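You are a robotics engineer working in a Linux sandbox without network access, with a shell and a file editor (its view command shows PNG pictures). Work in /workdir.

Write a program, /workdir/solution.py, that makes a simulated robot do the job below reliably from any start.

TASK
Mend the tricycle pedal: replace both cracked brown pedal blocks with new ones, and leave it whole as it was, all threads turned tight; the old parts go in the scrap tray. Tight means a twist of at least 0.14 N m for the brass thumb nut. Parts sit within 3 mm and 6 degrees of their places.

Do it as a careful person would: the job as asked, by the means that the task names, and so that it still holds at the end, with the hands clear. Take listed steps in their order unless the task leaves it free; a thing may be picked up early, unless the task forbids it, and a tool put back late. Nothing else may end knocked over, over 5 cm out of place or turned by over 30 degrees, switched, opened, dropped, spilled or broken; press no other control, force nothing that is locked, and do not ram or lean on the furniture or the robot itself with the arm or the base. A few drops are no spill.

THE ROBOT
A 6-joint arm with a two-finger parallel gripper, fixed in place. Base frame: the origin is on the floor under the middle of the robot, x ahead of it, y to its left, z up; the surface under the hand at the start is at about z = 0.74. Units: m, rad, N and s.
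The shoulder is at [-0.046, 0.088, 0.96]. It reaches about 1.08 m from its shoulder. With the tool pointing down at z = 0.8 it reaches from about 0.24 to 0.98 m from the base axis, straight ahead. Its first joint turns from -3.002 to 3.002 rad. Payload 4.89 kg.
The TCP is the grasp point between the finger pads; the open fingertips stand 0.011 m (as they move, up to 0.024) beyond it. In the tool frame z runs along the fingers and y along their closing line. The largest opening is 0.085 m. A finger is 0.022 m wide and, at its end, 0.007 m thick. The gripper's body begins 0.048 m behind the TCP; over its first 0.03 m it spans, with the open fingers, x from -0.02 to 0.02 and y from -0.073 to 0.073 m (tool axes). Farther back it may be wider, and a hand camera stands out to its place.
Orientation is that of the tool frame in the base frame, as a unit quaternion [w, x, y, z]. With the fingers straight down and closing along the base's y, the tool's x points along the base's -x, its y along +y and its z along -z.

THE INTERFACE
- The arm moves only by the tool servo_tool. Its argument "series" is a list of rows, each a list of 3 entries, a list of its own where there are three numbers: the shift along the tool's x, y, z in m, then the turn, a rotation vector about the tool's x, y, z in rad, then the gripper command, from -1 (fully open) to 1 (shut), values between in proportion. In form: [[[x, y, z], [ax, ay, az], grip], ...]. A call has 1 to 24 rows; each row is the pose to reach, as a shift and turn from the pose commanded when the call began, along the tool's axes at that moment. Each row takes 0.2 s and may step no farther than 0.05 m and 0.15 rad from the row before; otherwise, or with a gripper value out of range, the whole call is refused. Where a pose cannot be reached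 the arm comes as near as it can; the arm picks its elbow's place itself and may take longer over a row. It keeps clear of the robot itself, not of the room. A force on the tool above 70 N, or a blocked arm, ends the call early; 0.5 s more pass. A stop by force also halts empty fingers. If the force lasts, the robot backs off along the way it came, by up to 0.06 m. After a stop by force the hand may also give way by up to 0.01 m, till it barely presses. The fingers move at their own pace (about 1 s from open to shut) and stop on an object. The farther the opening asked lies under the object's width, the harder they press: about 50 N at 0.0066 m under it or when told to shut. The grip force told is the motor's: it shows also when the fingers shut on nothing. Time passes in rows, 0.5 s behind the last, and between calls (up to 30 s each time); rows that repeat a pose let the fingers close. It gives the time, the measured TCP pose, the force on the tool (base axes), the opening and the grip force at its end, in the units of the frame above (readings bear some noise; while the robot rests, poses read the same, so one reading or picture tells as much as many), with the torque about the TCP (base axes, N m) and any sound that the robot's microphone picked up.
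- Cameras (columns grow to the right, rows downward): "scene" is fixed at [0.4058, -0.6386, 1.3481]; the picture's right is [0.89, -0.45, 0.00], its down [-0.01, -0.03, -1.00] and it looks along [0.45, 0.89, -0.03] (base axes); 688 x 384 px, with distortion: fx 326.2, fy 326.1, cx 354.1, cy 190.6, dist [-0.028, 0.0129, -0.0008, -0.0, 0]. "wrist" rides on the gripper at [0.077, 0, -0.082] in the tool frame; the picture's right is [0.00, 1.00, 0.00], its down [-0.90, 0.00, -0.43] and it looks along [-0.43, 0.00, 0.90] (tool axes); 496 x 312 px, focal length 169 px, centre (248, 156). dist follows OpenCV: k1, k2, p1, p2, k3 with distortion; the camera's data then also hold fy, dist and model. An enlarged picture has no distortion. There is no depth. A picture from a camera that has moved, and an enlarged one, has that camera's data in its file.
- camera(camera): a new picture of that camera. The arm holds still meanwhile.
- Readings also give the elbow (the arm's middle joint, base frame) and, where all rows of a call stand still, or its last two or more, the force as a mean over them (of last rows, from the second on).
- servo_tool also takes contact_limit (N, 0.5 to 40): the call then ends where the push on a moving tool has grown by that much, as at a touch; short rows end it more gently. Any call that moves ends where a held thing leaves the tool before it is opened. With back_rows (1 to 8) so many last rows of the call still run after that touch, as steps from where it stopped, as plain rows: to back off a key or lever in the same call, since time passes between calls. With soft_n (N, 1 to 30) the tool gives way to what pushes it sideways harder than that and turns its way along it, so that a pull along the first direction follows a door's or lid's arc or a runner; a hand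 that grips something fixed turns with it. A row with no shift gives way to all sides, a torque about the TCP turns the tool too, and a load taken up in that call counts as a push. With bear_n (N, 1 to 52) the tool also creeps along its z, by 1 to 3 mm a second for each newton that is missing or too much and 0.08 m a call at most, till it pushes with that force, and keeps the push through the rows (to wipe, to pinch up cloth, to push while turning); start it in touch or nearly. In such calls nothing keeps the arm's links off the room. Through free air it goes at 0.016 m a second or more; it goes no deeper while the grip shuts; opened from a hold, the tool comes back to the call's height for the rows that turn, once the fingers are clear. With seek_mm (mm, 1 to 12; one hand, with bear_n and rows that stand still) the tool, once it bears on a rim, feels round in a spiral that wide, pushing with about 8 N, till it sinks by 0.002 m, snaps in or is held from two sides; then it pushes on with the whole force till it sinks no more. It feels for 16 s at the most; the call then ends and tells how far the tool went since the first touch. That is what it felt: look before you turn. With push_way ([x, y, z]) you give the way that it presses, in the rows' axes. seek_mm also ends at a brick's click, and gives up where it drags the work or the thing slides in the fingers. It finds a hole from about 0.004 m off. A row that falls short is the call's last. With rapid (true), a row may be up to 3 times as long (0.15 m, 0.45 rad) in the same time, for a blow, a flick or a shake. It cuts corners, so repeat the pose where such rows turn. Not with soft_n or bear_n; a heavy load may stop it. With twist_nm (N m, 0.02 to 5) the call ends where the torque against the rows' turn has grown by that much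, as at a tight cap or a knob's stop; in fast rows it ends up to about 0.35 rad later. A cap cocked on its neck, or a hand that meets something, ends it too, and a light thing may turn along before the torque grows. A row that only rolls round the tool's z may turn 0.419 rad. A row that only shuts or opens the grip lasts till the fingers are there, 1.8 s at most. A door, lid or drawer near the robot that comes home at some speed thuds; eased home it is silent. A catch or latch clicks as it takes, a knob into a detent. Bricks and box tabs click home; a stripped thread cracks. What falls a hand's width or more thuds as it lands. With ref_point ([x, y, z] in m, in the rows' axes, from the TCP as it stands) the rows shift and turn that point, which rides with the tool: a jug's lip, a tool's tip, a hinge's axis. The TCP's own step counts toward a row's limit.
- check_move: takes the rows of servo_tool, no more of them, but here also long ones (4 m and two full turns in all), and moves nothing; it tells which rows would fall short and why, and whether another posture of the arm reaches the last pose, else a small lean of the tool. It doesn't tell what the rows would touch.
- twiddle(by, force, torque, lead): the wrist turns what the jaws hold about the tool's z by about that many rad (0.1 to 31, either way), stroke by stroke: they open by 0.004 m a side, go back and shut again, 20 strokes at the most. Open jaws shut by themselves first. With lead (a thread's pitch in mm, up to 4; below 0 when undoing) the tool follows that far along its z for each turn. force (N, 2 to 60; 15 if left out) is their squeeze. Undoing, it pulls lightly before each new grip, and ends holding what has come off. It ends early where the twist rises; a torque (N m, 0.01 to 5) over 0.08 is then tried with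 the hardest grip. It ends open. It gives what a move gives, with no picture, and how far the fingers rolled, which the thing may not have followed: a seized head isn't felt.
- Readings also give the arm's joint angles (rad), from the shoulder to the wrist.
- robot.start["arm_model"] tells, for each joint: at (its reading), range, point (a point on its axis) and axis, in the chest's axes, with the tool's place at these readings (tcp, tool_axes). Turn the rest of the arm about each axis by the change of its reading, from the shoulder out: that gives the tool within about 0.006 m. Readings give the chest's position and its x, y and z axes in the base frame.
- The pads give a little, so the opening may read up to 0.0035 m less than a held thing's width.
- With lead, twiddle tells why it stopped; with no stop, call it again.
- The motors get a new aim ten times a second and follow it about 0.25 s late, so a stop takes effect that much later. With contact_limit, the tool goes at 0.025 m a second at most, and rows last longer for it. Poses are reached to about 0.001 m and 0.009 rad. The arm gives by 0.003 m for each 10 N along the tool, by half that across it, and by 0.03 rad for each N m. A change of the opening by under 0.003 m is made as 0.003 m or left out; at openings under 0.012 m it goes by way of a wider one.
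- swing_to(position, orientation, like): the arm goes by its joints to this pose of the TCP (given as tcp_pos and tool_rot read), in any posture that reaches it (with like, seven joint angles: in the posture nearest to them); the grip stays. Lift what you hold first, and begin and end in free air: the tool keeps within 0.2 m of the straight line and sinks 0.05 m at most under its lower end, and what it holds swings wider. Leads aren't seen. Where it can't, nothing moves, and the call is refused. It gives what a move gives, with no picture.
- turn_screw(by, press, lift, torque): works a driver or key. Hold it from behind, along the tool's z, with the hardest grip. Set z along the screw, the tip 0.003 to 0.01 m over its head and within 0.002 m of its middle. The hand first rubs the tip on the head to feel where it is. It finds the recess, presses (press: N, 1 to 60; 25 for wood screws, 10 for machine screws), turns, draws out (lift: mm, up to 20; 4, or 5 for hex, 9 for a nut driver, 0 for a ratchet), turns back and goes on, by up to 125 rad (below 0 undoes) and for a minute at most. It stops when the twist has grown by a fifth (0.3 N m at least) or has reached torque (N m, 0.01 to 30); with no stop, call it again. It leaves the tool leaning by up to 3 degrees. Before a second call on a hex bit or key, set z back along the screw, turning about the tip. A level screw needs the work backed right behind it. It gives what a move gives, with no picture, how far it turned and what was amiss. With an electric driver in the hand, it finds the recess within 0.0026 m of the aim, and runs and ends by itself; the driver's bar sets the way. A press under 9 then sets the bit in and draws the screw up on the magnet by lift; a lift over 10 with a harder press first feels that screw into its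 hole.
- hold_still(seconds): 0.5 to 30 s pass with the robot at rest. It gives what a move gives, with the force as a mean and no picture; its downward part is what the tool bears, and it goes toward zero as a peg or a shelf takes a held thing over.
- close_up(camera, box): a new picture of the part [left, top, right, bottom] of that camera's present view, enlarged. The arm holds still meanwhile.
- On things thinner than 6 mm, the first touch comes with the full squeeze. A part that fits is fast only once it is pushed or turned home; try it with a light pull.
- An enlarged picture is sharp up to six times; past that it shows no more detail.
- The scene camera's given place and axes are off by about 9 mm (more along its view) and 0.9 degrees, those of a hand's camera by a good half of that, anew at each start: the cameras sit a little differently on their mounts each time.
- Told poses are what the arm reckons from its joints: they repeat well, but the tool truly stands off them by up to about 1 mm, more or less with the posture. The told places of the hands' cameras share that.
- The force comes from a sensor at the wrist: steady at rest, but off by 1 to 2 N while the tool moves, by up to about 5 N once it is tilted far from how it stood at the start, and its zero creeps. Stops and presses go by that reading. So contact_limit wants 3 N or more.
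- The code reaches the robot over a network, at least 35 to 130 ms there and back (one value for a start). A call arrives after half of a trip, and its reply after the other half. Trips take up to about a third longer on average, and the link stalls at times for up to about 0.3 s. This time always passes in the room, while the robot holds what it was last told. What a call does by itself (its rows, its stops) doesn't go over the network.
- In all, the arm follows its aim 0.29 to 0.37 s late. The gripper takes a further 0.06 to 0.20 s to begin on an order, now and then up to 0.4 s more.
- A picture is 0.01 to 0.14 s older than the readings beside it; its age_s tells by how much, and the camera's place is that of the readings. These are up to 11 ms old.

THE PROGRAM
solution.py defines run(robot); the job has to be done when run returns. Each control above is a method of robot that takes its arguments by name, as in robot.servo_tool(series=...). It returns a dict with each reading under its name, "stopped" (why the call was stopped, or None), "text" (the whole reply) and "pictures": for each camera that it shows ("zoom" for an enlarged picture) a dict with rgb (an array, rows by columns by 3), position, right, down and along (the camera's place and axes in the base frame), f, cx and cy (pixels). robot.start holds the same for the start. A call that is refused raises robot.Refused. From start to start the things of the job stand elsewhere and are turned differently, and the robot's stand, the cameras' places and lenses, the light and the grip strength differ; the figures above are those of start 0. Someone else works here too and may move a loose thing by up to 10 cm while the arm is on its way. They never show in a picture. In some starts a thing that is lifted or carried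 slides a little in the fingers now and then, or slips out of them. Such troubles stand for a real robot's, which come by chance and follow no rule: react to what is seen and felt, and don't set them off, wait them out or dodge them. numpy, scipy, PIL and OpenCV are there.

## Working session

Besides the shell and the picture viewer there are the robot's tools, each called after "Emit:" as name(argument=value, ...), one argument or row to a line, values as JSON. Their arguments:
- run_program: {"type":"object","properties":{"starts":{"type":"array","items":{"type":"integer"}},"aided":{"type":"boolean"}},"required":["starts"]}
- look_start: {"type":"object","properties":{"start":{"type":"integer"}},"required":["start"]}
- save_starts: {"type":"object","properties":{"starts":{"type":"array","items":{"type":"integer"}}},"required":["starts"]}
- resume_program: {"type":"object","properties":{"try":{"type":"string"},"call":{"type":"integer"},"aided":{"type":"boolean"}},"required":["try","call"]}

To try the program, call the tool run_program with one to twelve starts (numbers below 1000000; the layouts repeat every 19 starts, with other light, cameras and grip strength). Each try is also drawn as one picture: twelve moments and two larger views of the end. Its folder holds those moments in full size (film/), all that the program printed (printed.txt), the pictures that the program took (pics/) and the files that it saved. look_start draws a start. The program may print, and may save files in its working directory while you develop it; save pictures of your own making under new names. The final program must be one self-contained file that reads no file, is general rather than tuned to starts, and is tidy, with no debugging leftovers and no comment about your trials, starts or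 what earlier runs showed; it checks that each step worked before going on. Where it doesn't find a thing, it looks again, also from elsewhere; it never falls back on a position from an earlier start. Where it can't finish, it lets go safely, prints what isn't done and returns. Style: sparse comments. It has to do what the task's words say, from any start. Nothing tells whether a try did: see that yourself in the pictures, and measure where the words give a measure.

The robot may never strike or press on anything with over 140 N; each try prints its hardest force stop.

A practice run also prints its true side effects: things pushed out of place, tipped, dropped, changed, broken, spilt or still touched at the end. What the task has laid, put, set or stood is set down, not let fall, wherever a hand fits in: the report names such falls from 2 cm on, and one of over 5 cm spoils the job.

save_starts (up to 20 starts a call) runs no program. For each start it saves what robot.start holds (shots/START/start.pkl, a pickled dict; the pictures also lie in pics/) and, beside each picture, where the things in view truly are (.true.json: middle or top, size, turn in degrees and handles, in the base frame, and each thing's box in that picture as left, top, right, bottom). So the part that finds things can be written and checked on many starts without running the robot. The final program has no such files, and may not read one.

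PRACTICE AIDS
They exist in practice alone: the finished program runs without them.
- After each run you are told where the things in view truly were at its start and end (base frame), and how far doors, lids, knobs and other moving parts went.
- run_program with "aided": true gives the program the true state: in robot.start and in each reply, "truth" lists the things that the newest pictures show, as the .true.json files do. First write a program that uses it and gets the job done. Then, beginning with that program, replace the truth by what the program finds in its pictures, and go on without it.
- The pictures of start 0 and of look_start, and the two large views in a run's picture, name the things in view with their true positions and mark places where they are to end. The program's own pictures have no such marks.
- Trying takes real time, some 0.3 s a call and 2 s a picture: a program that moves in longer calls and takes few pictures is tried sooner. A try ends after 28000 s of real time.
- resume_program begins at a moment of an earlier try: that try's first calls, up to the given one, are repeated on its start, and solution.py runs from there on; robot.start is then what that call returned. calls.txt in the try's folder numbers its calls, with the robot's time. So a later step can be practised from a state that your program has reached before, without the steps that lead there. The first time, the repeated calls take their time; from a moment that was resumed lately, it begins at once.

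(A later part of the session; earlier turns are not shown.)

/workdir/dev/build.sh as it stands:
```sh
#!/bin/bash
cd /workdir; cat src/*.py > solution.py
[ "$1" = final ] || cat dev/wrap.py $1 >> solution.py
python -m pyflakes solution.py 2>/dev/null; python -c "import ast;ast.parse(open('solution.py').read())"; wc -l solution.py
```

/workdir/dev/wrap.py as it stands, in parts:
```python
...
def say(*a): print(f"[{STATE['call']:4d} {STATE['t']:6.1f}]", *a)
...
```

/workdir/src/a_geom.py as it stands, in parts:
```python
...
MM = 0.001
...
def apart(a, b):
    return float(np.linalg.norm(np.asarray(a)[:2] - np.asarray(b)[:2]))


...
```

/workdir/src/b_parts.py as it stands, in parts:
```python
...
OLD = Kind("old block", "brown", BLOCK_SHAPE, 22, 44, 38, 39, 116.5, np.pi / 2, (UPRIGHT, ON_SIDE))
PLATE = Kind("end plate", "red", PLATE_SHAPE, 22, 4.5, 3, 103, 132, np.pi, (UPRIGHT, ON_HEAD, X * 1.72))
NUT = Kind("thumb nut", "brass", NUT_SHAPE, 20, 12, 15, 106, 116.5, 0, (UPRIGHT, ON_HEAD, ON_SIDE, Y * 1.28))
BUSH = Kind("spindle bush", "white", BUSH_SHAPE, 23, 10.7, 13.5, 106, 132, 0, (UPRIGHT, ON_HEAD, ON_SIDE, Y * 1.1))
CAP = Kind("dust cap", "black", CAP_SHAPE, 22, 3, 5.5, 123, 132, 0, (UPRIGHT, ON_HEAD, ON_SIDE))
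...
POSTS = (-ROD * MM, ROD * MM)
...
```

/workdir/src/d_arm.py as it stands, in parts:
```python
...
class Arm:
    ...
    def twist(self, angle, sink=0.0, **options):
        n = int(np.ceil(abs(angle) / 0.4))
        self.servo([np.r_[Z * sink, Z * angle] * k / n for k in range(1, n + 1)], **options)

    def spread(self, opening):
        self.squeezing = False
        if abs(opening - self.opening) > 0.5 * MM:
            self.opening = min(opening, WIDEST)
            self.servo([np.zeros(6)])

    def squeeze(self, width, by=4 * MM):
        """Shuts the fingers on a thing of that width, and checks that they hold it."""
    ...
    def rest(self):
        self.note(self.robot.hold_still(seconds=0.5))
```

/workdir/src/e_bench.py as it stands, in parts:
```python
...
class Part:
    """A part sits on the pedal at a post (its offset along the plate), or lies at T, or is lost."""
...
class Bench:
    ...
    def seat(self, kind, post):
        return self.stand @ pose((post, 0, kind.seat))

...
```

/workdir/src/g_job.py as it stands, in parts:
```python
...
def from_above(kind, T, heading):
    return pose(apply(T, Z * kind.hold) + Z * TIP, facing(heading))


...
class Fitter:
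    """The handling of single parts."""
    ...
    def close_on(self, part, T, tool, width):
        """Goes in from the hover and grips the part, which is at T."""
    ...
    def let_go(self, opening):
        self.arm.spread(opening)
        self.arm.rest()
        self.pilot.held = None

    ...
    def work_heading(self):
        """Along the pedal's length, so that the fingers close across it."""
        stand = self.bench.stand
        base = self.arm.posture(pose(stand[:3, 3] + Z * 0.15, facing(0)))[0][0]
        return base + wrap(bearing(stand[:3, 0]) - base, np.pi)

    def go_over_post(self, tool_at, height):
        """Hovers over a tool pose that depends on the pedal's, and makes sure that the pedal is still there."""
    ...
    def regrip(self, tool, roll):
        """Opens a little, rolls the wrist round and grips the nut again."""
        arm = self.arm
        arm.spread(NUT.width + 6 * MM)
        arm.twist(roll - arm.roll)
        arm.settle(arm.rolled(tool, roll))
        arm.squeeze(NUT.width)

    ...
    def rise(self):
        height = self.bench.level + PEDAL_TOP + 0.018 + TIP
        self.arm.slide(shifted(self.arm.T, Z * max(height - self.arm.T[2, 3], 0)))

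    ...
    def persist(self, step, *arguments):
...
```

```bash
cd /workdir; awk '/== refit/{f=1} f' runs/019_start4/trace.txt | cut -c1-190 | head -70
```

```text
[ 339  531.8] == refit new block
[ 342  536.7] refine new block True at [0.6384 0.4769 0.7812] tilt 0.0 err [-0.6 -0.1  0.2] true tilt 0 0.7
[ 354  551.0] load new block shift [-2.  -0.   2.5] turn 1.0 sup 0.59 | assumed at [0.614  0.3179 0.9388] tilt 0.3 err [-1.  -0.1 -0.2] true tilt 0
Trying again: the new block won't go on
[ 514  713.0] load new block shift [-1.7  0.   3.6] turn 1.1 sup 0.66 | assumed at [0.6336 0.4575 0.8514] tilt 0.4 err [-0.4  2.5  0.4] true tilt 4
[ 522  724.5] == refit new block
[ 525  727.0] refine new block True at [0.6339 0.4527 0.7812] tilt 0.0 err [-0.1  0.7  0.2] true tilt 0 0.71
[ 549  760.2] REMEASURED [0.6162 0.3458 0.7492] yaw 90.77 true [0.616, 0.346, 0.815] -89.0
[ 554  768.6] load new block shift [-1.5  0.   2.1] turn 0.9 sup 0.79 | assumed at [0.6166 0.3135 0.9377] tilt 0.2 err [-0.4  0.5 -0.3] true tilt 1
[ 580  804.4] lowered new block [-0.3  0.1  0.2] [ 0.  -0.3  2.7]
[ 583  807.9] == refit new block
[ 586  811.6] refine new block True at [0.6904 0.5821 0.7812] tilt 0.0 err [-0.6 -0.9  0.2] true tilt 0 0.7
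[ 598  826.4] load new block shift [-3.4  0.   3.1] turn 1.6 sup 0.67 | assumed at [0.6156 0.3774 0.9374] tilt 0.2 err [-0.4 -0.6  0.4] true tilt 0
[ 629  867.3] lowered new block [-0.2 -0.5  0. ] [ 0.2 -0.1  0.8]
[ 632  870.8] == refit end plate
[ 635  873.9] refine end plate True at [0.5737 0.4887 0.7557] tilt 0.0 err [-0.3 -0.3  0.7] true tilt 0 0.79
[ 648  889.5] load end plate shift [ 0.4  0.  -1.6] turn 0.1 sup 0.57 | assumed at [0.6168 0.3463 0.9122] tilt 0.3 err [-1.2  0.3 -0.8] true tilt 0
[ 655  903.3] lowered end plate [ 0.   0.2 -0.7] [ 0.   0.  -0.1]
[ 658  906.9] == refit thumb nut
[ 661  909.6] refine thumb nut True at [0.6936 0.4275 0.7592] tilt 0.0 err [-0.4  0.5  0.2] true tilt 0 0.69
[ 673  923.6] load thumb nut shift [ 0.7  0.  -0.5] turn 0.6 sup 0.73 | assumed at [0.6167 0.3139 0.9166] tilt 0.3 err [-0.3 -0.1  0.6] true tilt 0
[ 678  931.8] lowered thumb nut [-0.1 -0.1  5.5] [-2.8  0.9  1.2]
[ 735 1028.5]   . servo_tool stopped: stopped in row 4: the torque grew by the amount asked; the commanded pose is now the measured one heard: None [0.6169 0.313  0.8908] [-0.7 -0.3  0.4] 0.
[ 864 1163.3] tighten False [-0.03, -0.04, -0.03, 0.0, 0.01, 0.01, 0.0, 0.04, -0.1, -0.12, 0.04, 0.01, -0.06, 0.0, 0.09, 0.04, -0.05, 0.07, 0.09, 0.06, -0.05] 0.8912
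[ 872 1174.0]   . servo_tool stopped: stopped in row 2: the torque grew by the amount asked; the commanded pose is now the measured one heard: None [0.6161 0.3134 0.8902] [-0.5 -0.2  0.3] 0.
[1004 1310.4] tighten False [-0.03, 0.07, 0.04, -0.04, 0.05, 0.1, 0.04, -0.03, 0.0, 0.09, 0.03, -0.08, 0.01, 0.14, 0.08, -0.06, 0.09, 0.14, 0.13, 0.11, 0.0] 0.8895
[1012 1320.7]   . servo_tool stopped: stopped in row 3: the torque grew by the amount asked; the commanded pose is now the measured one heard: None [0.6166 0.3135 0.8909] [0.7 0.3 0. ] 0.019
[1144 1458.5] tighten False [-0.01, 0.01, 0.06, 0.13, 0.03, 0.02, 0.12, 0.07, -0.04, 0.01, 0.08, 0.0, -0.08, 0.14, 0.15, 0.04, -0.03, 0.13, 0.15, 0.12, -0.04] 0.8908
[1152 1469.5]   . servo_tool stopped: stopped in row 2: the torque grew by the amount asked; the commanded pose is now the measured one heard: None [0.6166 0.3135 0.8915] [-0.6 -0.2 -0.1] 0.
[1284 1606.8] tighten False [-0.02, -0.06, 0.06, 0.04, -0.03, -0.03, 0.11, 0.06, -0.06, 0.04, 0.13, 0.05, -0.1, 0.11, 0.03, -0.02, -0.03, 0.16, 0.12, 0.14, 0.07] 0.8916
[1292 1618.0]   . servo_tool stopped: stopped in row 2: the torque grew by the amount asked; the commanded pose is now the measured one heard: None [0.6171 0.3139 0.8909] [0.3 1.  0.3] 0.019
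[1424 1755.4] tighten False [-0.01, -0.02, 0.12, 0.17, 0.15, 0.02, -0.04, 0.04, 0.08, -0.06, -0.02, 0.13, 0.05, -0.01, 0.03, 0.08, 0.09, -0.04, 0.07, 0.15, 0.11] 0.8908
[1432 1767.3]   . servo_tool stopped: stopped in row 3: the torque grew by the amount asked; the commanded pose is now the measured one heard: None [0.6171 0.3132 0.8916] [ 0.5 -0.1  0.3] 0.
[1564 1904.9] tighten False [-0.02, -0.01, 0.02, 0.08, 0.05, -0.02, 0.04, 0.12, -0.01, -0.11, 0.14, 0.14, 0.08, -0.09, 0.01, 0.18, 0.15, 0.11, 0.01, 0.09, 0.19] 0.8919
[1572 1916.1]   . servo_tool stopped: stopped in row 2: the torque grew by the amount asked; the commanded pose is now the measured one heard: None [0.6165 0.314  0.8914] [ 0.2 -0.1  0.1] 0.
[1703 2053.1] tighten False [0.0, 0.0, -0.06, 0.08, 0.1, -0.04, 0.04, 0.15, 0.06, -0.03, 0.03, 0.14, 0.1, -0.01, 0.16, 0.07, 0.09, 0.03, 0.06, 0.17, 0.13] 0.8915
Trying again: the thumb nut won't go tight
Trying again: no place to look from
[1709 2061.3] == refit thumb nut
[1723 2091.0] REMEASURED [0.6181 0.347  0.7492] yaw 84.81 true [0.618, 0.347, 0.815] -95.0
Trying again: nothing between the fingers
Trying again: no place to look from
[1806 2221.3] == refit thumb nut
Trying again: nothing between the fingers
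Trying again: no place to look from
[1900 2372.2] == refit thumb nut
[1988 2514.1]   . servo_tool stopped: stopped in row 14: the held thing left the tool; the commanded pose is now the measured one heard: None [0.6149 0.3143 0.8987] [ 0.5 -0.5  1.3] 0.0168
Trying again: nothing between the fingers
Trying again: no place to look from
[1994 2520.7] == refit thumb nut
[2083 2657.3]   . servo_tool stopped: stopped in row 1: the held thing left the tool; the commanded pose is now the measured one heard: None [0.6149 0.3152 0.9205] [ 0.2 -0.9 -0.1] 0.0165
Trying again: nothing between the fingers
Trying again: no place to look from
Stopped: too many setbacks. Not done: fit the thumb nut; fit the thumb nut; fit the spindle bush; fit the dust cap.
[2087 2661.9] cpu 27 pictures 69
```

```bash
cd /workdir; for f in dev/e8.py dev/e9.py dev/e10.py; do echo "--- $f"; cat $f; done; sed -n 498,520p runs/019_start1/calls.txt | cut -c1-260; ls runs | head -20
```

```text
--- dev/e8.py
def run(robot):
    a=Arm(robot); a.g=1.
    out=[]
    for k in range(10):
        r=roll(a,0.08,0)
        T=[a.T[2]]+[a.still()['ft_torque'][2] for _ in range(2)]
        t=[t for t in robot.camera(camera='wrist')['truth'] if 'nut' in t['name'] or 'stand' in t['name']]
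        print(r['joint angles'][6],np.array(T),[x['yaw'] for x in t],r.get('heard'))
    a.grip(0.03); a.goto(a.pos+Z*0.05,a.R); a.goto(P(0,0,0.95),R)
    a.goto(P(0.01,0.1,0.95),R); a.grip(0.036); a.goto(P(0.01,0.1,0.7595+TIP),R); a.grip(0.02); a.goto(P(0.01,0.1,0.93),R)
    a.goto(P(0,0,0.93),R); a.goto(P(0,0,0.884+0.0105+TIP),R)
    a.move(P(0,0,0.853+0.0105+TIP),step=0.002,contact_limit=5,tag='bush')
    a.grip(0.034); a.goto(P(0,0,0.95),R)
    a.goto(P(-0.04,0.1,0.95),R); a.goto(P(-0.04,0.1,0.753+TIP),R); a.grip(0.018); a.goto(P(-0.04,0.1,0.93),R)
    a.goto(P(0,0,0.93),R); a.goto(P(0,0,0.884+0.004+TIP),R)
    a.move(P(0,0,0.870+0.004+TIP),step=0.001,contact_limit=4,tag='cap')
    for k in range(7):
        a.take(robot.servo_tool(series=[[[0,0,0.001],[0,0,0],a.g]]),'push')
    a.show('cap','bush')
--- dev/e9.py
import os
def run(robot):
    a=Arm(robot)
    things=robot.start['truth']
    cap=[t for t in things if t['name']=='black dust cap'][0]
    c=np.array(cap['centre'])*[1,1,0]; yaw=np.radians(cap['yaw'])
    u=np.array([np.cos(yaw),np.sin(yaw),0]); v=np.array([-u[1],u[0],0])
    P=lambda x,y,z:c+u*x+v*y+Z*z
    w=robot.start['pictures']['wrist']; cam=a.R.T@(w['position']-a.pos); CR=a.R.T@np.array([w['right'],w['down'],w['along']]).T
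    log=[]
    def shot(T=None,k=1):
        if T is None: r=robot.camera(camera='wrist'); p=r['pictures']['wrist']
        else:
            d=CR.T@(a.R.T@(T-a.pos)-cam); x=248+169.2*d[0]/d[2]; y=156+169.2*d[1]/d[2]; W,H=248/k,156/k
            x=np.clip(x,W,496-W); y=np.clip(y,H,312-H)
            r=robot.close_up(camera='wrist',box=[int(x-W),int(y-H),int(x+W),int(y+H)]); p=r['pictures']['zoom']
        log.append(dict(pic=p,pos=a.pos,R=a.R,width=a.width,truth=r['truth'],keys=list(r)))
    head=yaw+np.pi/2
    a.swing(P(0,0.06,1.02),down(head)); shot()
    a.swing(P(-0.15,0.0,1.0),down(head)); shot(); shot(P(-0.22,0.06,0.76),2)
    for dy,off,z,k in [(0,0.03,0.93,2.5),(1.57,0.03,0.93,2.5),(2.6,0.0,0.925,2.5),(-1.57,0.06,0.94,2.5),(-0.7,0.0,0.925,2.5)]:
        R=down(head+dy)
        a.swing(P(0,0,z)-R[:,0]*off,R); shot(P(0,0,0.85),k)
    R=down(head)
    a.swing(P(0,0,1.0),R)
    a.swing(P(0.205,0.1,0.93),R); shot(P(0.205,0.075,0.76),2)
    for wd in (0.085,0.036,0.02):
        a.grip(wd); shot(a.pos-Z*0.01,2 if wd>0.05 else 3.5)
    pickle.dump(dict(log=log,c=c,yaw=yaw,start=robot.start),open('log.pkl','wb'))
--- dev/e10.py
def run(robot):
    a=Arm(robot); a.g=1-2*0.018/0.085
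    def tray(x):
        a.goto(P(x,0.075,0.96),R); a.goto(P(x,0.075,0.753+0.047+TIP+0.006),R)
        a.shift([0,0,-0.012],step=0.001,contact_limit=3); a.grip(0.036); a.goto(P(x,0.075,0.95),R)
    tray(0.23)
    R0=down(0.)
    a.goto(P(0.016,-0.1,0.98),R0); a.grip(0.085)
    Rt=R0@Rot.from_rotvec([0,-1.0,0]).as_matrix()
    a.goto(P(0.016,-0.1,0.98),Rt); a.goto(P(0.016,-0.03,0.885),Rt)
    a.zoom(P(0.016,0,0.863),5)
    a.zoom(P(0.016,0,0.79),4)
    a.goto(P(0.016,-0.1,0.98),Rt); a.goto(P(0.03,0.11,0.98),R0); a.goto(P(0.03,0.11,0.83),R0@Rot.from_rotvec([0,0.0,0]).as_matrix()) if False else None
    Rs=down(np.pi/2)@Rot.from_rotvec([0,-0.8,0]).as_matrix()
    a.goto([0.66,0.52,0.98],R0)
    a.goto([0.62,0.53,0.9],R0@Rot.from_rotvec([0,-0.9,0]).as_matrix())
    a.goto([0.64,0.56,0.83],R0@Rot.from_rotvec([0,-0.9,0]).as_matrix())
    a.zoom([0.69,0.582,0.79],3.5)
    a.goto([0.62,0.53,0.9],R0); a.goto([0.74,0.582,0.86],R0)
    a.zoom([0.69,0.582,0.81],6)
    a.goto([0.74,0.582,0.95],R0); a.goto([0.72,0.25,0.95],R0)
    Rs=down(np.pi/2-0.6)@Rot.from_rotvec([0,-0.75,0]).as_matrix()
    a.goto([0.72,0.28,0.9],Rs); a.goto([0.73,0.31,0.84],Rs)
    a.zoom([0.715,0.32,0.757],4)
    a.goto([0.72,0.28,0.9],Rs); a.goto([0.78,0.34,0.9],R0); a.goto([0.79,0.34,0.81],R0)
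    a.zoom([0.735,0.34,0.757],3)
498 785.6 s servo_tool
499 787.2 s servo_tool
500 788.5 s servo_tool
501 789.6 s hold_still
502 790.7 s hold_still
503 791.8 s hold_still
504 792.9 s hold_still
505 794.0 s hold_still
506 795.3 s servo_tool
507 796.4 s hold_still
508 797.5 s hold_still
509 798.6 s hold_still
510 799.7 s hold_still
511 800.8 s hold_still
512 801.9 s hold_still
513 802.8 s servo_tool
514 803.9 s hold_still
515 805.0 s hold_still
516 806.1 s hold_still
517 807.2 s hold_still
518 808.3 s hold_still
519 809.2 s servo_tool
520 810.3 s hold_still
002_start1
003_start4
004_start4
005_start4
006_start4
007_start4
008_start4
009_start4
010_start4
011_start4
012_start4
013_start4
014_start10
014_start14
014_start3
014_start7
015_start4
016_start1
017_start1
017_start6
```

```bash
cd /workdir; cat dev/e7.py; cat dev/base0.py | tail -32; for r in 009 010 011; do echo "--- $r"; cut -c1-220 runs/${r}_start4/printed.txt | tail -32; done
```

```text
def run(robot):
    a=Arm(robot); a.g=1-2*0.017/0.085
    a.shift([0,0,-0.001],tag='press')
    for s in range(10):
        r=roll(a,5.5,5.5/6.283*0.001,'screw',twist_nm=0.08)
        t=[t for t in robot.camera(camera='wrist')['truth'] if 'nut' in t['name']][0]; print('  ',t['centre'],t['yaw'])
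        if r['stopped']: break
        a.grip(0.026); roll(a,-5.5,0); a.grip(0.017)
    a.grip(0.026); roll(a,-1.5,0); a.grip(0.0,'hard'); a.still(tag='zero')
    for k in range(12):
        roll(a,0.05,0,'tighten')
        t=[t for t in robot.camera(camera='wrist')['truth'] if 'nut' in t['name']][0]; print('  ',t['centre'],t['yaw'])
        if abs(a.T[2])>0.3: break
            s.pos=np.array(r['tcp_pos']); w,x,y,z=r['tool_rot']; s.R=Rot.from_quat([x,y,z,w]).as_matrix()
            s.F=np.array(r['wrist_force']); s.T=np.array(r['ft_torque']); s.width=r['grip_width']
        if tag:
            extra=[l for l in r['text'].split('\n') if not l.startswith(('time_s','tcp_pos','tool_rot','wrist_force','ft_torque','grip_','joint angles','elbow','chest','joints allow','mean force'))]
            print(tag,'t',r['time_s'],s.pos,'F',s.F,'T',s.T,'w',s.width,r['grip_force'],'j6',r['joint angles'][6],[e[:60] for e in extra])
        return r
    def swing(s,p,R,tag=None):
        return s.take(s.robot.swing_to(position=[float(a) for a in p],orientation=quat(R)),tag)
    def move(s,p,R=None,step=0.03,hold=0,tag=None,**kw):
        d=s.R.T@(np.array(p)-s.pos); rv=np.zeros(3) if R is None else Rot.from_matrix(s.R.T@R).as_rotvec()
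        n=int(min(24-hold,max(1,np.ceil(np.linalg.norm(d)/step),np.ceil(np.linalg.norm(rv)/0.12))))
        rows=[[list(map(float,d*k/n)),list(map(float,rv*k/n)),float(s.g)] for k in list(range(1,n+1))+[n]*hold]
        return s.take(s.robot.servo_tool(series=rows,**kw),tag)
    def shift(s,d,**kw): return s.move(s.pos+np.array(d),**kw)
    def grip(s,w,tag=None,n=1):
        s.g=float(np.clip(1-2*w/0.085,-1,1))
        return s.take(s.robot.servo_tool(series=[[[0,0,0],[0,0,0],s.g]]*n),tag)
    def goto(s,p,R,tag=None):
        s.move(p,R); return s.move(p,R,tag=tag)
    def still(s,t=0.5,tag=None): return s.take(s.robot.hold_still(seconds=t),tag)
    def zoom(s,P,k=4):
        c=s.pos+s.R@[0.077,0,-0.082]; d=s.R.T@(np.array(P)-c)
        z=d@[-0.431,0,0.902]; x=248+169.2*d[1]/z; y=156+169.2*(d@[-0.902,0,-0.431])/z
        w,h=248/k,156/k
        x=np.clip(x,w,496-w); y=np.clip(y,h,312-h)
        r=s.robot.close_up(camera='wrist',box=[int(x-w),int(y-h),int(x+w),int(y+h)])
        s.truth=r.get('truth'); return r['pictures']['zoom']
    def show(s,*names):
        r=s.robot.camera(camera='wrist')
        for t in r['truth']:
            if any(n in t['name'] for n in names): print('   ',t['name'],t.get('centre'),t.get('yaw'),t.get('tilt'))
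        return r['truth']
--- 009
touch t 172.2 [0.7151 0.2994 0.7848] F [ 0.4 -0.1  1. ] T [0.05 0.04 0.03] w 0.0196 17.4 j6 1.806 ["stopped in row 9: the force on the tool changed by as much as was asked; the commanded pose now lies on the row's line, 
at nut t 180.8 [0.6149 0.3187 0.8906] F [0.2 0.  0.8] T [0.01 0.05 0.01] w 0.0297 0.0 j6 1.881 []
break t 186.0 [0.6145 0.318  0.8905] F [0.3 0.3 0.5] T [-0.05  0.05 -0.01] w 0.0196 18.7 j6 2.754 []
break t 186.9 [0.6145 0.318  0.8905] F [-0.2 -0.2  0.8] T [ 0.04 -0.01 -0.01] w 0.0196 18.9 j6 2.724 []
break t 187.8 [0.6145 0.318  0.8905] F [ 0.3 -0.1  0.4] T [ 0.02  0.01 -0.04] w 0.0196 18.3 j6 2.69 []
break t 188.7 [0.6145 0.318  0.8905] F [-0.1 -0.1  0.6] T [ 0.01 -0.04 -0.06] w 0.0193 18.5 j6 2.663 []
free 6 [0.6146 0.3184 0.899 ]
lift t 273.0 [0.6146 0.3182 0.9295] F [-0.3 -0.2 -0.1] T [ 0.04 -0.03 -0.01] w 0.0196 18.4 j6 -2.82 []
touch t 285.1 [0.7151 0.2603 0.7862] F [ 0.1 -0.2  1. ] T [0.03 0.02 0.01] w 0.0196 18.3 j6 1.752 ["stopped in row 7: the force on the tool changed by as much as was asked; the commanded pose now lies on the row's line, 
at plate t 295.8 [0.615  0.3501 0.8803] F [ 0.  -0.5  0.8] T [0.06 0.01 0.01] w 0.0356 0.1 j6 1.925 []
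grip plate t 298.2 [0.6146 0.35   0.88  ] F [-0.2 -0.4  0.3] T [ 0.05 -0.03  0.  ] w 0.0207 19.7 j6 1.923 []
pull t 299.1 [0.6148 0.3499 0.883 ] F [-0.2  0.2 -0.5] T [-0.02 -0.02  0.  ] w 0.0207 20.1 j6 1.923 []
lift t 301.6 [0.6149 0.35   0.9235] F [-0.2  0.  -1.1] T [ 0.   -0.03 -0.01] w 0.0207 20.3 j6 1.923 []
touch t 309.9 [0.7644 0.3504 0.7773] F [ 0.3 -0.1  1. ] T [0.01 0.03 0.01] w 0.0207 20.2 j6 1.866 ["stopped in row 10: the force on the tool changed by as much as was asked; the commanded pose now lies on the row's line,
at block t 321.0 [0.6152 0.3183 0.8588] F [ 0.5 -0.2  0.3] T [0.02 0.07 0.  ] w 0.0364 0.1 j6 1.885 []
grip block t 322.5 [0.6148 0.3183 0.8588] F [-0.2  0.2  0.2] T [-0.02  0.04  0.01] w 0.0213 20.5 j6 1.885 []
pull t 323.4 [0.6149 0.3185 0.8612] F [ 0.   0.  -0.3] T [-0.01  0.04  0.  ] w 0.0213 20.4 j6 1.885 []
lift t 325.5 [0.6148 0.3185 0.8913] F [ 0.  -0.3 -0.5] T [ 0.04  0.01 -0.01] w 0.0221 22.5 j6 1.885 []
lift t 328.9 [0.6148 0.3184 0.9509] F [ 0.2  0.  -0.7] T [ 0.01  0.03 -0.01] w 0.0221 22.9 j6 1.885 []
    red end plate [0.765, 0.35, 0.755] -90.0 0
    brass thumb nut [0.715, 0.299, 0.759] 78.0 0
    brass thumb nut [0.715, 0.26, 0.759] 77.0 0
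    cracked brown pedal block [0.615, 0.382, 0.82] -90.0 0
    cracked brown pedal block [0.615, 0.318, 0.912] -90.0 0
--- 010
touch t 332.6 [0.6904 0.12   0.8261] F [0.1 0.2 0.9] T [-0.04 -0.01  0.03] w 0.0221 24.5 j6 1.546 ['stopped in row 7: the force on the tool changed by as much a']
touch t 355.8 [0.6904 0.1697 0.8244] F [ 0.3 -0.2  0.6] T [0.04 0.01 0.02] w 0.0213 18.8 j6 1.627 ['stopped in row 9: the force on the tool changed by as much a']
grip new t 372.2 [0.6389 0.4774 0.8194] F [ 0.1 -0.4  0.6] T [0.05 0.02 0.03] w 0.0213 19.6 j6 2.267 []
over t 379.5 [0.6155 0.3176 0.937 ] F [ 0.  -0.2  0.1] T [0.04 0.03 0.01] w 0.0213 19.0 j6 1.885 []
insert t 384.7 [0.6152 0.3183 0.8584] F [ 0.7 -0.2  1. ] T [0.07 0.01 0.01] w 0.0221 21.9 j6 1.887 ['stopped in row 21: the force on the tool changed by as much ']
grip new t 400.4 [0.6902 0.5819 0.8194] F [ 0.1 -0.6  0.5] T [0.07 0.04 0.  ] w 0.0213 19.1 j6 1.555 []
over t 408.1 [0.6156 0.3815 0.9364] F [ 0.  -0.3  0.3] T [0.04 0.01 0.  ] w 0.0213 19.4 j6 1.967 []
insert t 413.2 [0.6148 0.3817 0.8585] F [ 0.9 -0.7  1.1] T [0.02 0.01 0.03] w 0.0213 19.1 j6 1.97 ['stopped in row 21: the force on the tool changed by as much ']
plate t 424.6 [0.7645 0.3497 0.7776] F [ 0.1 -0.2  0.4] T [0.03 0.03 0.02] w 0.0207 19.9 j6 1.868 []
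insert plate t 436.3 [0.6146 0.3502 0.8804] F [ 0.2 -0.3  0.8] T [ 0.02 -0.01  0.01] w 0.0207 20.5 j6 1.925 ['stopped in row 17: the force on the tool changed by as much ']
nut t 446.6 [0.7145 0.2998 0.7844] F [ 0.  -0.7  0.4] T [0.1  0.   0.01] w 0.0193 19.5 j6 1.812 []
insert nut t 459.3 [0.6153 0.3822 0.8952] F [0.2 0.1 0.7] T [0.02 0.01 0.03] w 0.0193 19.2 j6 -2.627 ['stopped in row 10: the force on the tool changed by as much ']
    new white pedal block [0.615, 0.382, 0.82] 90.0 0
    new white pedal block [0.615, 0.318, 0.82] -1.0 0
    red end plate [0.615, 0.35, 0.858] -90.0 0
    brass thumb nut [0.615, 0.382, 0.87] -20.0 0
    brass thumb nut [0.715, 0.26, 0.759] 78.0 0
--- 011
screw t 528.0 [0.6166 0.4148 0.8963] F [ 0.1 -0.2  0.2] T [ 0.02  0.02 -0.02] w 0.0171 0.0 j6 2.981 []
   [0.715, 0.299, 0.759] 76.0
screw t 537.3 [0.6166 0.4149 0.8958] F [ 0.  -0.2 -0.1] T [ 0.02  0.02 -0.01] w 0.0171 0.0 j6 2.981 []
   [0.715, 0.299, 0.759] 76.0
screw t 546.8 [0.6169 0.4149 0.8951] F [ 0.   0.  -0.3] T [ 0.    0.   -0.02] w 0.0171 0.0 j6 2.979 []
   [0.715, 0.299, 0.759] 76.0
hard t 556.5 [0.616  0.4163 0.8948] F [ 0.  -0.4  0.1] T [ 0.05  0.   -0.01] w 0.0 37.0 j6 -3.061 []
zero t 557.5 [0.616  0.4163 0.8948] F [ 0.1 -0.7  0.1] T [ 0.09  0.02 -0.01] w 0.0 37.3 j6 -3.061 []
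tighten t 558.5 [0.6159 0.4162 0.8948] F [ 0.2 -0.5  0. ] T [ 0.07  0.03 -0.02] w 0.0 36.6 j6 -3.012 []
   [0.715, 0.299, 0.759] 76.0
tighten t 559.4 [0.6159 0.4163 0.8948] F [ 0.2 -0.4  0.1] T [ 0.05  0.03 -0.01] w 0.0 37.1 j6 -2.958 []
   [0.715, 0.299, 0.759] 76.0
tighten t 560.4 [0.6159 0.4163 0.8948] F [ 0.  -0.4 -0.3] T [ 0.05  0.   -0.01] w 0.0 36.2 j6 -2.913 []
   [0.715, 0.299, 0.759] 76.0
tighten t 561.3 [0.6159 0.4162 0.8948] F [-0.3 -0.4  0. ] T [ 0.05 -0.05 -0.02] w 0.0 36.8 j6 -2.859 []
   [0.715, 0.299, 0.759] 76.0
tighten t 562.3 [0.6159 0.4163 0.8948] F [ 0.2 -0.3  0.1] T [0.04 0.03 0.  ] w 0.0 37.3 j6 -2.813 []
   [0.715, 0.299, 0.759] 76.0
tighten t 563.3 [0.6159 0.4163 0.8948] F [ 0.  -0.3 -0.1] T [ 0.04  0.   -0.02] w 0.0 37.6 j6 -2.759 []
   [0.715, 0.299, 0.759] 76.0
tighten t 564.2 [0.6159 0.4163 0.8948] F [-0.1 -0.3 -0.3] T [ 0.04 -0.02 -0.02] w 0.0 37.5 j6 -2.712 []
   [0.715, 0.299, 0.759] 76.0
tighten t 565.4 [0.6159 0.4163 0.8948] F [ 0.1 -0.3  0.2] T [ 0.06  0.03 -0.01] w 0.0 37.5 j6 -2.663 []
   [0.715, 0.299, 0.759] 76.0
tighten t 566.3 [0.6159 0.4162 0.8948] F [ 0.7 -0.2  0.1] T [ 0.02  0.1  -0.02] w 0.0 37.2 j6 -2.609 []
   [0.715, 0.299, 0.759] 76.0
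tighten t 567.3 [0.6159 0.4162 0.8948] F [ 0.2 -0.3  0. ] T [ 0.05  0.03 -0.02] w 0.0 37.4 j6 -2.564 []
   [0.715, 0.299, 0.759] 76.0
tighten t 568.3 [0.6158 0.4162 0.8948] F [0.4 0.  0.1] T [0.01 0.06 0.  ] w 0.0 36.9 j6 -2.508 []
   [0.715, 0.299, 0.759] 76.0
tighten t 569.2 [0.6158 0.4162 0.8948] F [ 0.2 -0.2  0.3] T [ 0.03  0.03 -0.02] w 0.0 37.1 j6 -2.464 []
   [0.715, 0.299, 0.759] 76.0
```

```bash
cd /workdir; for r in 012 013; do echo "--- $r"; cut -c1-150 runs/${r}_start4/printed.txt | tail -62 | head -48; done; grep -n "def roll" -A6 dev/*.py | head -20
```

```text
--- 012
plate t 417.2 [0.7646 0.3494 0.7778] F [-0.2 -0.1  0.6] T [ 0.01 -0.02 -0.01] w 0.0207 20.7 j6 1.861 []
nut t 439.6 [0.7157 0.2999 0.7835] F [-0.4 -0.3  0.4] T [ 0.05 -0.03  0.01] w 0.0193 19.0 j6 1.812 []
press t 453.4 [0.6152 0.3823 0.8944] F [-0.1 -0.3  2.8] T [0.03 0.04 0.01] w 0.0193 19.2 j6 -2.63 []
screw t 456.9 [0.6147 0.3825 0.8936] F [1.7 2.4 2.1] T [ 0.02 -0.01  0.02] w 0.0193 19.0 j6 2.869 []
   [0.615, 0.382, 0.869] 25.0
screw t 466.4 [0.6147 0.3824 0.892 ] F [ 0.3 -0.4  0.5] T [0.02 0.   0.01] w 0.0199 19.0 j6 2.871 []
   [0.615, 0.382, 0.868] 70.0
screw t 476.9 [0.6146 0.3823 0.8913] F [ 0.4 -0.7 -0.1] T [0.04 0.04 0.02] w 0.0193 19.3 j6 2.868 []
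   [0.615, 0.382, 0.868] 114.0
screw t 487.9 [0.6145 0.3823 0.8907] F [-0.2 -0.1  2.8] T [0.   0.02 0.02] w 0.0199 19.4 j6 2.871 []
   [0.615, 0.382, 0.867] 160.0
screw t 497.2 [0.6147 0.3826 0.8892] F [ 0.3 -0.1  0.2] T [-0.01  0.01  0.01] w 0.0193 19.1 j6 2.871 []
   [0.615, 0.382, 0.866] -156.0
screw t 507.2 [0.6149 0.3824 0.8885] F [ 0.2 -0.5  0. ] T [0.05 0.04 0.02] w 0.0199 19.6 j6 2.868 []
   [0.615, 0.382, 0.865] -110.0
screw t 517.0 [0.6146 0.3826 0.8877] F [-0.5 -0.1  0.1] T [ 0.06 -0.03 -0.11] w 0.0193 19.0 j6 2.204 ['stopped in row 14: the torque grew by the amoun
   [0.615, 0.382, 0.865] -29.0
hard t 521.2 [0.6145 0.3822 0.8877] F [-0.1 -2.  -0.1] T [-0.15 -0.02  0.02] w 0.0196 51.8 j6 0.682 []
zero t 522.3 [0.6145 0.3823 0.8877] F [-0.5 -2.3  0.6] T [-0.12 -0.01  0.02] w 0.0196 51.8 j6 0.682 []
tighten t 523.2 [0.6145 0.3823 0.8877] F [-0.2 -0.9  0.2] T [0.09 0.03 0.11] w 0.0196 51.3 j6 0.73 []
   [0.615, 0.382, 0.865] -31.0
tighten t 524.2 [0.6145 0.3823 0.8877] F [ 0.3  0.  -0.2] T [-0.03  0.02  0.13] w 0.0196 52.1 j6 0.777 []
   [0.615, 0.382, 0.865] -34.0
tighten t 525.1 [0.6145 0.3823 0.8877] F [-0.2 -0.3  0.1] T [ 0.02 -0.02  0.15] w 0.0196 51.7 j6 0.826 []
   [0.615, 0.382, 0.865] -37.0
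tighten t 526.1 [0.6145 0.3823 0.8877] F [ 0.  -0.2 -0.1] T [0.02 0.01 0.17] w 0.0196 51.6 j6 0.876 []
   [0.615, 0.382, 0.865] -40.0
tighten t 527.1 [0.6145 0.3822 0.8877] F [0.  0.2 0.1] T [-0.03 -0.08  0.19] w 0.0196 51.8 j6 0.927 []
   [0.615, 0.382, 0.865] -42.0
tighten t 528.0 [0.6145 0.3823 0.8877] F [ 0.1 -0.7  0. ] T [ 0.12 -0.01  0.2 ] w 0.0196 51.8 j6 0.974 []
   [0.615, 0.382, 0.865] -45.0
tighten t 529.0 [0.6145 0.3823 0.8877] F [ 0.1 -1.1  0.7] T [0.14 0.06 0.21] w 0.0196 51.8 j6 1.023 []
   [0.615, 0.382, 0.865] -48.0
tighten t 530.0 [0.6145 0.3823 0.8877] F [-0.7 -1.2  2. ] T [0.07 0.09 0.18] w 0.0196 51.7 j6 1.072 []
   [0.615, 0.382, 0.865] -51.0
tighten t 530.9 [0.6145 0.3823 0.8877] F [-0.3 -0.8  0. ] T [ 0.15 -0.07  0.31] w 0.0196 52.2 j6 1.117 []
   [0.615, 0.382, 0.865] -53.0
--- 013
1.904 [0.02 0.01 0.01] [-97.0, 78.0, -90.0] None
1.984 [0.01 0.   0.01] [-102.0, 78.0, -90.0] None
2.065 [ 0.01 -0.01  0.01] [-107.0, 78.0, -90.0] None
2.143 [ 0.    0.   -0.01] [-112.0, 78.0, -90.0] None
2.227 [ 0.02 -0.01  0.01] [-116.0, 78.0, -90.0] None
2.304 [0.01 0.02 0.01] [-121.0, 78.0, -90.0] None
2.384 [0.01 0.02 0.02] [-126.0, 78.0, -90.0] None
2.461 [0. 0. 0.] [-130.0, 78.0, -90.0] None
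2.545 [ 0.02 -0.01  0.01] [-135.0, 78.0, -90.0] None
2.621 [0.01 0.02 0.01] [-139.0, 78.0, -90.0] None
bush t 589.2 [0.615  0.3503 0.8892] F [-0.9  0.   4.5] T [-0.03  0.03 -0.01] w 0.0227 19.6 j6 1.932 ['stops so far: 1, the hardest at 70 N']
cap t 610.7 [0.6153 0.3501 0.9018] F [ 0.1 -0.3  1.2] T [0.04 0.02 0.  ] w 0.0221 24.4 j6 1.922 ['stops so far: 1, the hardest at 70 N', 'stopped in r
push t 611.6 [0.6153 0.3501 0.9018] F [ 0.  -0.5  3.1] T [ 0.05  0.02 -0.01] w 0.0221 24.2 j6 1.922 ['stops so far: 1, the hardest at 70 N']
push t 612.6 [0.6153 0.3501 0.9017] F [-0.5 -0.5  5.2] T [0.03 0.03 0.  ] w 0.0221 23.9 j6 1.922 ['stops so far: 1, the hardest at 70 N']
push t 613.5 [0.6153 0.3501 0.9016] F [-0.8 -0.7  7. ] T [0.03 0.06 0.  ] w 0.0221 24.6 j6 1.922 ['stops so far: 1, the hardest at 70 N']
push t 614.4 [0.6153 0.3501 0.9016] F [-1.3 -1.1  9.3] T [0.05 0.06 0.01] w 0.0221 24.4 j6 1.922 ['stops so far: 1, the hardest at 70 N']
push t 615.3 [0.615  0.35   0.9005] F [-3.3 -1.7 10.6] T [ 0.    0.07 -0.01] w 0.0221 24.8 j6 1.922 ['heard: snap', 'stops so far: 1, the hardest at 7
push t 616.2 [0.6149 0.35   0.9005] F [-2.  -1.2 11.8] T [ 0.03  0.1  -0.01] w 0.0221 23.8 j6 1.922 ['stops so far: 1, the hardest at 70 N']
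push t 617.1 [0.6149 0.3499 0.9005] F [-2.8 -1.3 13.8] T [0.01 0.05 0.  ] w 0.0221 25.0 j6 1.922 ['stops so far: 1, the hardest at 70 N']
    nylon spindle bush [0.615, 0.35, 0.863] -90.0 0
    black dust cap [0.615, 0.35, 0.88] -90.0 0
dev/e3.py:1:def roll(a,ang,dz,tag=None,**kw):
dev/e3.py-2-    n=int(np.ceil(abs(ang)/0.4))
dev/e3.py-3-    rows=[[[0,0,float(dz*k/n)],[0,0,float(ang*k/n)],a.g] for k in range(1,n+1)]
dev/e3.py-4-    return a.take(a.robot.servo_tool(series=rows,**kw),tag)
dev/e3.py-5-def run(robot):
dev/e3.py-6-    a=Arm(robot); a.g=1-2*0.03/0.085
dev/e3.py-7-    a.grip(0.026)
--
dev/hd.py:10:def roll(a,ang,dz,tag=None,**kw):
dev/hd.py-11-    n=int(np.ceil(abs(ang)/0.4))
dev/hd.py-12-    rows=[[[0,0,float(dz*k/n)],[0,0,float(ang*k/n)],a.g] for k in range(1,n+1)]
dev/hd.py-13-    return a.take(a.robot.servo_tool(series=rows,**kw),tag)
dev/hd.py-14-def undo(a,tag=None):
dev/hd.py-15-    for s in range(14):
dev/hd.py-16-        a.grip(0.017)
```

```bash
cd /workdir; cat > dev/e12.py <<'EOF'
def _run(robot):
    f = Fitter(robot); arm = f.arm
    cap, bush, plate = Part(CAP, 0.0), Part(BUSH, 0.0), Part(PLATE, 0.0)
    nuts, old = [Part(NUT, post) for post in POSTS], [Part(OLD, post) for post in POSTS]
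    f.bench.parts = [*old, plate, *nuts, bush, cap]
    f.persist(f.get_bearings); f.persist(f.lay_aside, cap); f.persist(f.lay_aside, bush)
    last = {}
    note = arm.note
    def n2(r): last['r'] = r; note(r)
    arm.note = n2
    for nut, by in zip(nuts, (20 * MM, 10 * MM)):
        arm.spread(0.032)
        tool = f.go_over_post(lambda: from_above(NUT, f.bench.seat(NUT, nut.post), f.work_heading()), 0.04)
        f.close_on(nut, f.bench.seat(NUT, nut.post), tool, NUT.width)
        def yaw():
            T = robot.camera(camera='wrist')['truth']
            t = min((t for t in T if 'nut' in t['name']), key=lambda t: apart(t['centre'], tool[:3, 3]))
            return t['yaw'], [t['yaw'] for t in T if 'stand' in t['name']]
        def step(a, tag, rests=2):
            arm.twist(a); L = [arm.torque[2]]
            for _ in range(rests): arm.rest(); L.append(arm.torque[2])
            say(tag, round(arm.roll, 3), np.array(L), arm.force, arm.width, last['r']['grip_force'], yaw())
            return np.median(L)
        f.regrip(tool, 1.0); arm.squeeze(NUT.width, by)
        say('by', by, arm.torque, yaw())
        for k in range(10): step(-0.07, 'undo')
        for k in range(16):
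            if step(0.07, 'do') > 0.22: break
        for k in range(5): arm.rest(); say('rest', arm.torque)
        arm.spread(0.026); arm.twist(-0.3); arm.rest(); say('open', arm.torque, yaw())
        arm.squeeze(NUT.width, by); say('again', arm.torque, yaw())
        for k in range(10):
            if step(0.03, 'do2') > 0.25: break
        f.let_go(0.026); f.rise()
EOF
dev/build.sh dev/e12.py
```

```text
1746 solution.py
```

Emit:
run_program(
  starts=[1],
  aided=true,
)

```text
start 1: the program ran to its end; ended at 453 s after 439 calls; force stops 0; side effects: none; picture: runs/020_start1/film.png
truly, at the start (base frame, m): new white pedal block middle [0.578, -0.638, 0.781], turned -136.0 degrees; new white pedal block middle [0.625, -0.531, 0.781], turned -97.0 degrees; red end plate middle [0.45, -0.615, 0.858], turned -180.0 degrees; brass thumb nut middle [0.482, -0.615, 0.865], turned -180.0 degrees; brass thumb nut middle [0.418, -0.615, 0.865], turned -180.0 degrees; black dust cap middle [0.45, -0.615, 0.88], turned 180.0 degrees; cracked brown pedal block middle [0.482, -0.615, 0.82], turned 180.0 degrees; cracked brown pedal block middle [0.418, -0.615, 0.82], turned 180.0 degrees; scrap tray top [0.245, -0.69, 0.753], turned 180.0 degrees; yellow duster middle [-0.124, -0.668, 0.76], its own corners [[-0.093, -0.725, 0.741], [-0.17, -0.764, 0.741], [-0.098, -0.672, 0.787], [-0.05, -0.61, 0.741]], 21% lying open; scrap tray middle [0.245, -0.69, 0.763], turned 180.0 degrees
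truly, at the end (base frame, m): new white pedal block middle [0.578, -0.638, 0.781], turned -136.0 degrees; new white pedal block middle [0.625, -0.531, 0.781], turned -97.0 degrees; red end plate middle [0.45, -0.615, 0.858], turned 180.0 degrees; nylon spindle bush middle [0.347, -0.604, 0.757], turned -180.0 degrees; brass thumb nut middle [0.482, -0.615, 0.865], turned 161.0 degrees; brass thumb nut middle [0.418, -0.615, 0.865], turned 158.0 degrees; black dust cap middle [0.451, -0.709, 0.757], turned 180.0 degrees; cracked brown pedal block middle [0.482, -0.615, 0.82], turned 180.0 degrees; cracked brown pedal block middle [0.418, -0.615, 0.82], turned 180.0 degrees; pedal stand middle [0.45, -0.615, 0.815], turned 180.0 degrees; pedal board middle [0.45, -0.68, 0.749], turned 180.0 degrees; scrap tray middle [0.245, -0.69, 0.763], turned 180.0 degrees; pedal leaflet middle [0.45, -0.94, 0.873], turned 180.0 degrees
[ 439  452.9] cpu 13 pictures 23
```

```bash
cd /workdir; awk '/ by /{f=1} f' runs/020_start1/trace.txt | cut -c14-150
```

```text
 by 0.02 [0.04 0.07 0.  ] (-180.0, [180.0])
 undo 0.932 [-0.08 -0.04 -0.03] [ 0.6 -0.3  0. ] 0.0197 44.7 (-176.0, [180.0])
 undo 0.86 [-0.05 -0.01 -0.01] [0.6 0.  0. ] 0.0197 44.7 (-172.0, [-180.0])
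 undo 0.791 [-0.05 -0.03 -0.02] [ 1.  -0.2  0.2] 0.0197 45.2 (-168.0, [-180.0])
 undo 0.726 [-0.04 -0.01 -0.02] [ 0.5 -0.3  0.2] 0.0197 45.0 (-164.0, [-180.0])
 undo 0.654 [-0.02 -0.01 -0.02] [ 0.6 -0.1  0.3] 0.0197 44.9 (-160.0, [-180.0])
 undo 0.583 [-0.03 -0.01 -0.02] [ 0.3 -0.6  0.5] 0.0197 44.8 (-156.0, [-180.0])
 undo 0.517 [-0.01 -0.01  0.  ] [ 0.7 -0.3  0.4] 0.0197 44.9 (-152.0, [-180.0])
 undo 0.442 [-0.01 -0.01 -0.01] [ 0.8 -0.3  0.6] 0.0197 44.6 (-148.0, [-180.0])
 undo 0.372 [-0.02 -0.03 -0.03] [ 0.2 -0.3  0.2] 0.0197 44.2 (-143.0, [-180.0])
 undo 0.3 [-0.03 -0.04 -0.03] [ 0.7 -0.4  0.6] 0.0197 44.6 (-139.0, [-180.0])
 do 0.372 [ 0.02 -0.02 -0.02] [ 0.3 -0.2  0.3] 0.0197 45.1 (-143.0, [-180.0])
 do 0.44 [0.02 0.   0.  ] [ 0.  -0.1 -0.2] 0.0197 44.6 (-147.0, [-180.0])
 do 0.513 [ 0.02 -0.02 -0.03] [ 0.  -0.4 -0.2] 0.0197 44.7 (-151.0, [-180.0])
 do 0.579 [ 0.03 -0.01 -0.02] [-0.1 -0.3  0.7] 0.0197 45.0 (-154.0, [-180.0])
 do 0.653 [ 0.04 -0.01 -0.02] [ 0.8 -0.1  0.6] 0.0197 44.9 (-158.0, [-180.0])
 do 0.719 [ 0.03 -0.02 -0.03] [ 0.4 -0.1  0.3] 0.0197 45.0 (-162.0, [-180.0])
 do 0.789 [ 0.05  0.01 -0.02] [ 0.2 -0.5  0.6] 0.0197 44.6 (-166.0, [-180.0])
 do 0.859 [ 0.03 -0.02 -0.03] [-0.2 -0.1  0.6] 0.0197 45.2 (-170.0, [-180.0])
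 do 0.93 [ 0.04  0.02 -0.02] [0.4 0.  0.6] 0.0197 45.2 (-174.0, [-180.0])
 do 1.005 [ 0.07  0.01 -0.03] [0.1 0.  0.4] 0.0197 45.0 (-178.0, [-180.0])
 do 1.07 [ 0.08  0.01 -0.01] [ 0.9 -0.6  0.2] 0.0197 45.1 (179.0, [-180.0])
 do 1.141 [0.12 0.03 0.02] [0.9 0.  0.2] 0.0197 44.9 (176.0, [-180.0])
 do 1.206 [0.11 0.05 0.02] [ 0.4 -0.2  0.4] 0.0197 45.3 (173.0, [-180.0])
 do 1.279 [0.17 0.06 0.06] [ 0.5 -0.1  0.4] 0.0192 44.9 (169.0, [180.0])
 do 1.349 [0.19 0.06 0.06] [ 1.1 -0.1  0.4] 0.0192 44.7 (166.0, [180.0])
 do 1.419 [0.2  0.07 0.05] [0.7 0.3 0.3] 0.0192 44.6 (163.0, [180.0])
 rest [-0.01  0.13  0.05]
 rest [0.07 0.08 0.01]
 rest [0.01 0.08 0.01]
 rest [0.   0.12 0.03]
 rest [-0.05  0.16  0.02]
 open [0.09 0.11 0.01] (163.0, [180.0])
 again [0.11 0.08 0.01] (163.0, [180.0])
 do2 1.145 [0.15 0.09 0.06] [ 0.4 -0.6  0.2] 0.02 44.9 (162.0, [180.0])
 do2 1.18 [0.21 0.08 0.08] [1.  0.2 0.3] 0.02 44.6 (161.0, [180.0])
 do2 1.208 [0.19 0.09 0.06] [ 0.2 -1.4  0.1] 0.02 43.9 (160.0, [180.0])
 do2 1.236 [0.19 0.08 0.07] [ 0.5 -0.2  0. ] 0.02 44.9 (160.0, [180.0])
 do2 1.269 [0.18 0.07 0.06] [ 0.4 -0.1  0.1] 0.02 45.3 (159.0, [180.0])
 do2 1.297 [0.17 0.07 0.07] [ 0.5 -0.5 -0.1] 0.02 44.7 (159.0, [180.0])
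 do2 1.332 [0.14 0.07 0.06] [1.  0.3 1. ] 0.02 44.7 (159.0, [180.0])
 do2 1.358 [0.13 0.06 0.05] [0.5 0.4 1.6] 0.0197 44.5 (158.0, [180.0])
 do2 1.386 [0.11 0.05 0.02] [ 0.8 -0.6  0.6] 0.0197 45.2 (158.0, [180.0])
 do2 1.422 [0.1  0.04 0.03] [ 0.6 -0.9  0.5] 0.0197 44.6 (158.0, [180.0])
 by 0.01 [ 0.09  0.1  -0.02] (180.0, [180.0])
 undo 0.927 [-0.07 -0.02 -0.02] [ 0.6 -0.5  0.3] 0.02 44.6 (-176.0, [180.0])
 undo 0.86 [-0.05 -0.03 -0.02] [ 0.6 -0.2  0.4] 0.02 44.9 (-172.0, [180.0])
 undo 0.787 [-0.05 -0.02 -0.02] [ 0.5 -0.3  0.3] 0.02 45.2 (-168.0, [180.0])
 undo 0.719 [-0.03 -0.01 -0.01] [ 0.3 -0.4  0.3] 0.02 44.8 (-164.0, [180.0])
 undo 0.648 [-0.02 -0.01 -0.01] [ 0.7 -0.2  0.5] 0.02 44.6 (-160.0, [180.0])
 undo 0.583 [-0.03 -0.02 -0.02] [ 0.4 -0.7  0.2] 0.02 44.6 (-156.0, [180.0])
 undo 0.51 [-0.02 -0.02 -0.02] [ 0.5 -0.2  0.2] 0.02 45.0 (-152.0, [180.0])
 undo 0.436 [-0.01  0.01  0.01] [ 0.6 -0.6  0.2] 0.02 45.1 (-148.0, [180.0])
 undo 0.37 [-0.03 -0.02 -0.01] [ 0.3 -0.5  0.1] 0.02 44.8 (-144.0, [180.0])
 undo 0.298 [-0.04 -0.03 -0.03] [ 0.4 -0.4  0.2] 0.02 44.9 (-140.0, [180.0])
 do 0.365 [0.03 0.02 0.01] [ 0.4 -0.5  0. ] 0.02 44.6 (-144.0, [180.0])
 do 0.44 [ 0.01  0.   -0.01] [ 0.5 -0.4  0.4] 0.02 44.2 (-148.0, [180.0])
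 do 0.506 [ 0.02  0.   -0.01] [-0.1 -0.4  0.2] 0.02 44.5 (-152.0, [180.0])
 do 0.581 [0.03 0.02 0.02] [ 0.2 -0.3 -0.1] 0.02 44.7 (-156.0, [180.0])
 do 0.646 [ 0.01 -0.01  0.  ] [ 0.1 -0.2  0.1] 0.02 44.6 (-160.0, [180.0])
 do 0.719 [0.04 0.02 0.03] [ 0.4 -0.5  0.2] 0.02 44.7 (-164.0, [180.0])
 do 0.784 [0.04 0.02 0.02] [ 0.1 -0.5  0.2] 0.02 44.6 (-168.0, [180.0])
 do 0.859 [0.04 0.01 0.01] [ 0.2 -0.4  0.2] 0.02 44.6 (-172.0, [180.0])
 do 0.93 [0.07 0.02 0.02] [ 0.4 -0.4  0.3] 0.02 45.2 (-176.0, [180.0])
 do 0.997 [0.08 0.02 0.03] [ 0.4  0.  -0.1] 0.02 44.5 (-180.0, [180.0])
 do 1.066 [0.09 0.03 0.02] [ 0.6 -0.4  0.2] 0.02 44.5 (176.0, [180.0])
 do 1.136 [0.11 0.04 0.03] [ 0.7 -0.4  0.1] 0.02 44.7 (172.0, [180.0])
 do 1.208 [0.11 0.06 0.05] [ 0.6 -0.4  0.2] 0.02 45.1 (169.0, [180.0])
 do 1.278 [0.09 0.04 0.03] [ 0.5 -0.2  0.5] 0.0197 44.9 (168.0, [180.0])
 do 1.347 [ 0.08  0.05 -0.01] [0.8 0.2 0.4] 0.0197 44.3 (168.0, [180.0])
 do 1.421 [0.14 0.03 0.02] [ 0.4 -0.1  0.7] 0.0192 44.5 (167.0, [180.0])
 rest [0.07 0.06 0.01]
 rest [0.08 0.08 0.01]
 rest [0.08 0.08 0.  ]
 rest [0.06 0.13 0.01]
 rest [0.04 0.11 0.01]
 open [ 0.02  0.09 -0.01] (167.0, [180.0])
 again [0.02 0.08 0.  ] (167.0, [180.0])
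 do2 1.145 [0.14 0.06 0.06] [ 0.6 -0.3  0.2] 0.02 37.9 (165.0, [180.0])
 do2 1.18 [0.19 0.06 0.05] [ 0.6 -0.3  0.4] 0.02 38.0 (163.0, [180.0])
 do2 1.204 [0.21 0.06 0.05] [ 0.6 -0.5  0.4] 0.02 37.3 (163.0, [180.0])
 do2 1.237 [0.15 0.07 0.04] [ 0.8 -0.5  0.3] 0.02 37.7 (162.0, [180.0])
 do2 1.265 [0.16 0.08 0.06] [ 0.6 -0.3  0.7] 0.02 37.5 (162.0, [180.0])
 do2 1.299 [0.15 0.06 0.06] [ 0.6 -0.4  0.7] 0.02 38.2 (162.0, [180.0])
 do2 1.326 [0.15 0.05 0.05] [ 0.5 -0.6  0.5] 0.02 37.6 (161.0, [180.0])
 do2 1.361 [0.11 0.05 0.02] [ 0.8 -0.8  0.5] 0.02 37.7 (161.0, [180.0])
 do2 1.388 [0.09 0.05 0.02] [ 0.5 -0.2  0.4] 0.02 37.3 (161.0, [180.0])
 do2 1.419 [0.09 0.03 0.02] [0.6 0.1 0.5] 0.0197 36.6 (161.0, [180.0])
 cpu 13 pictures 23
```

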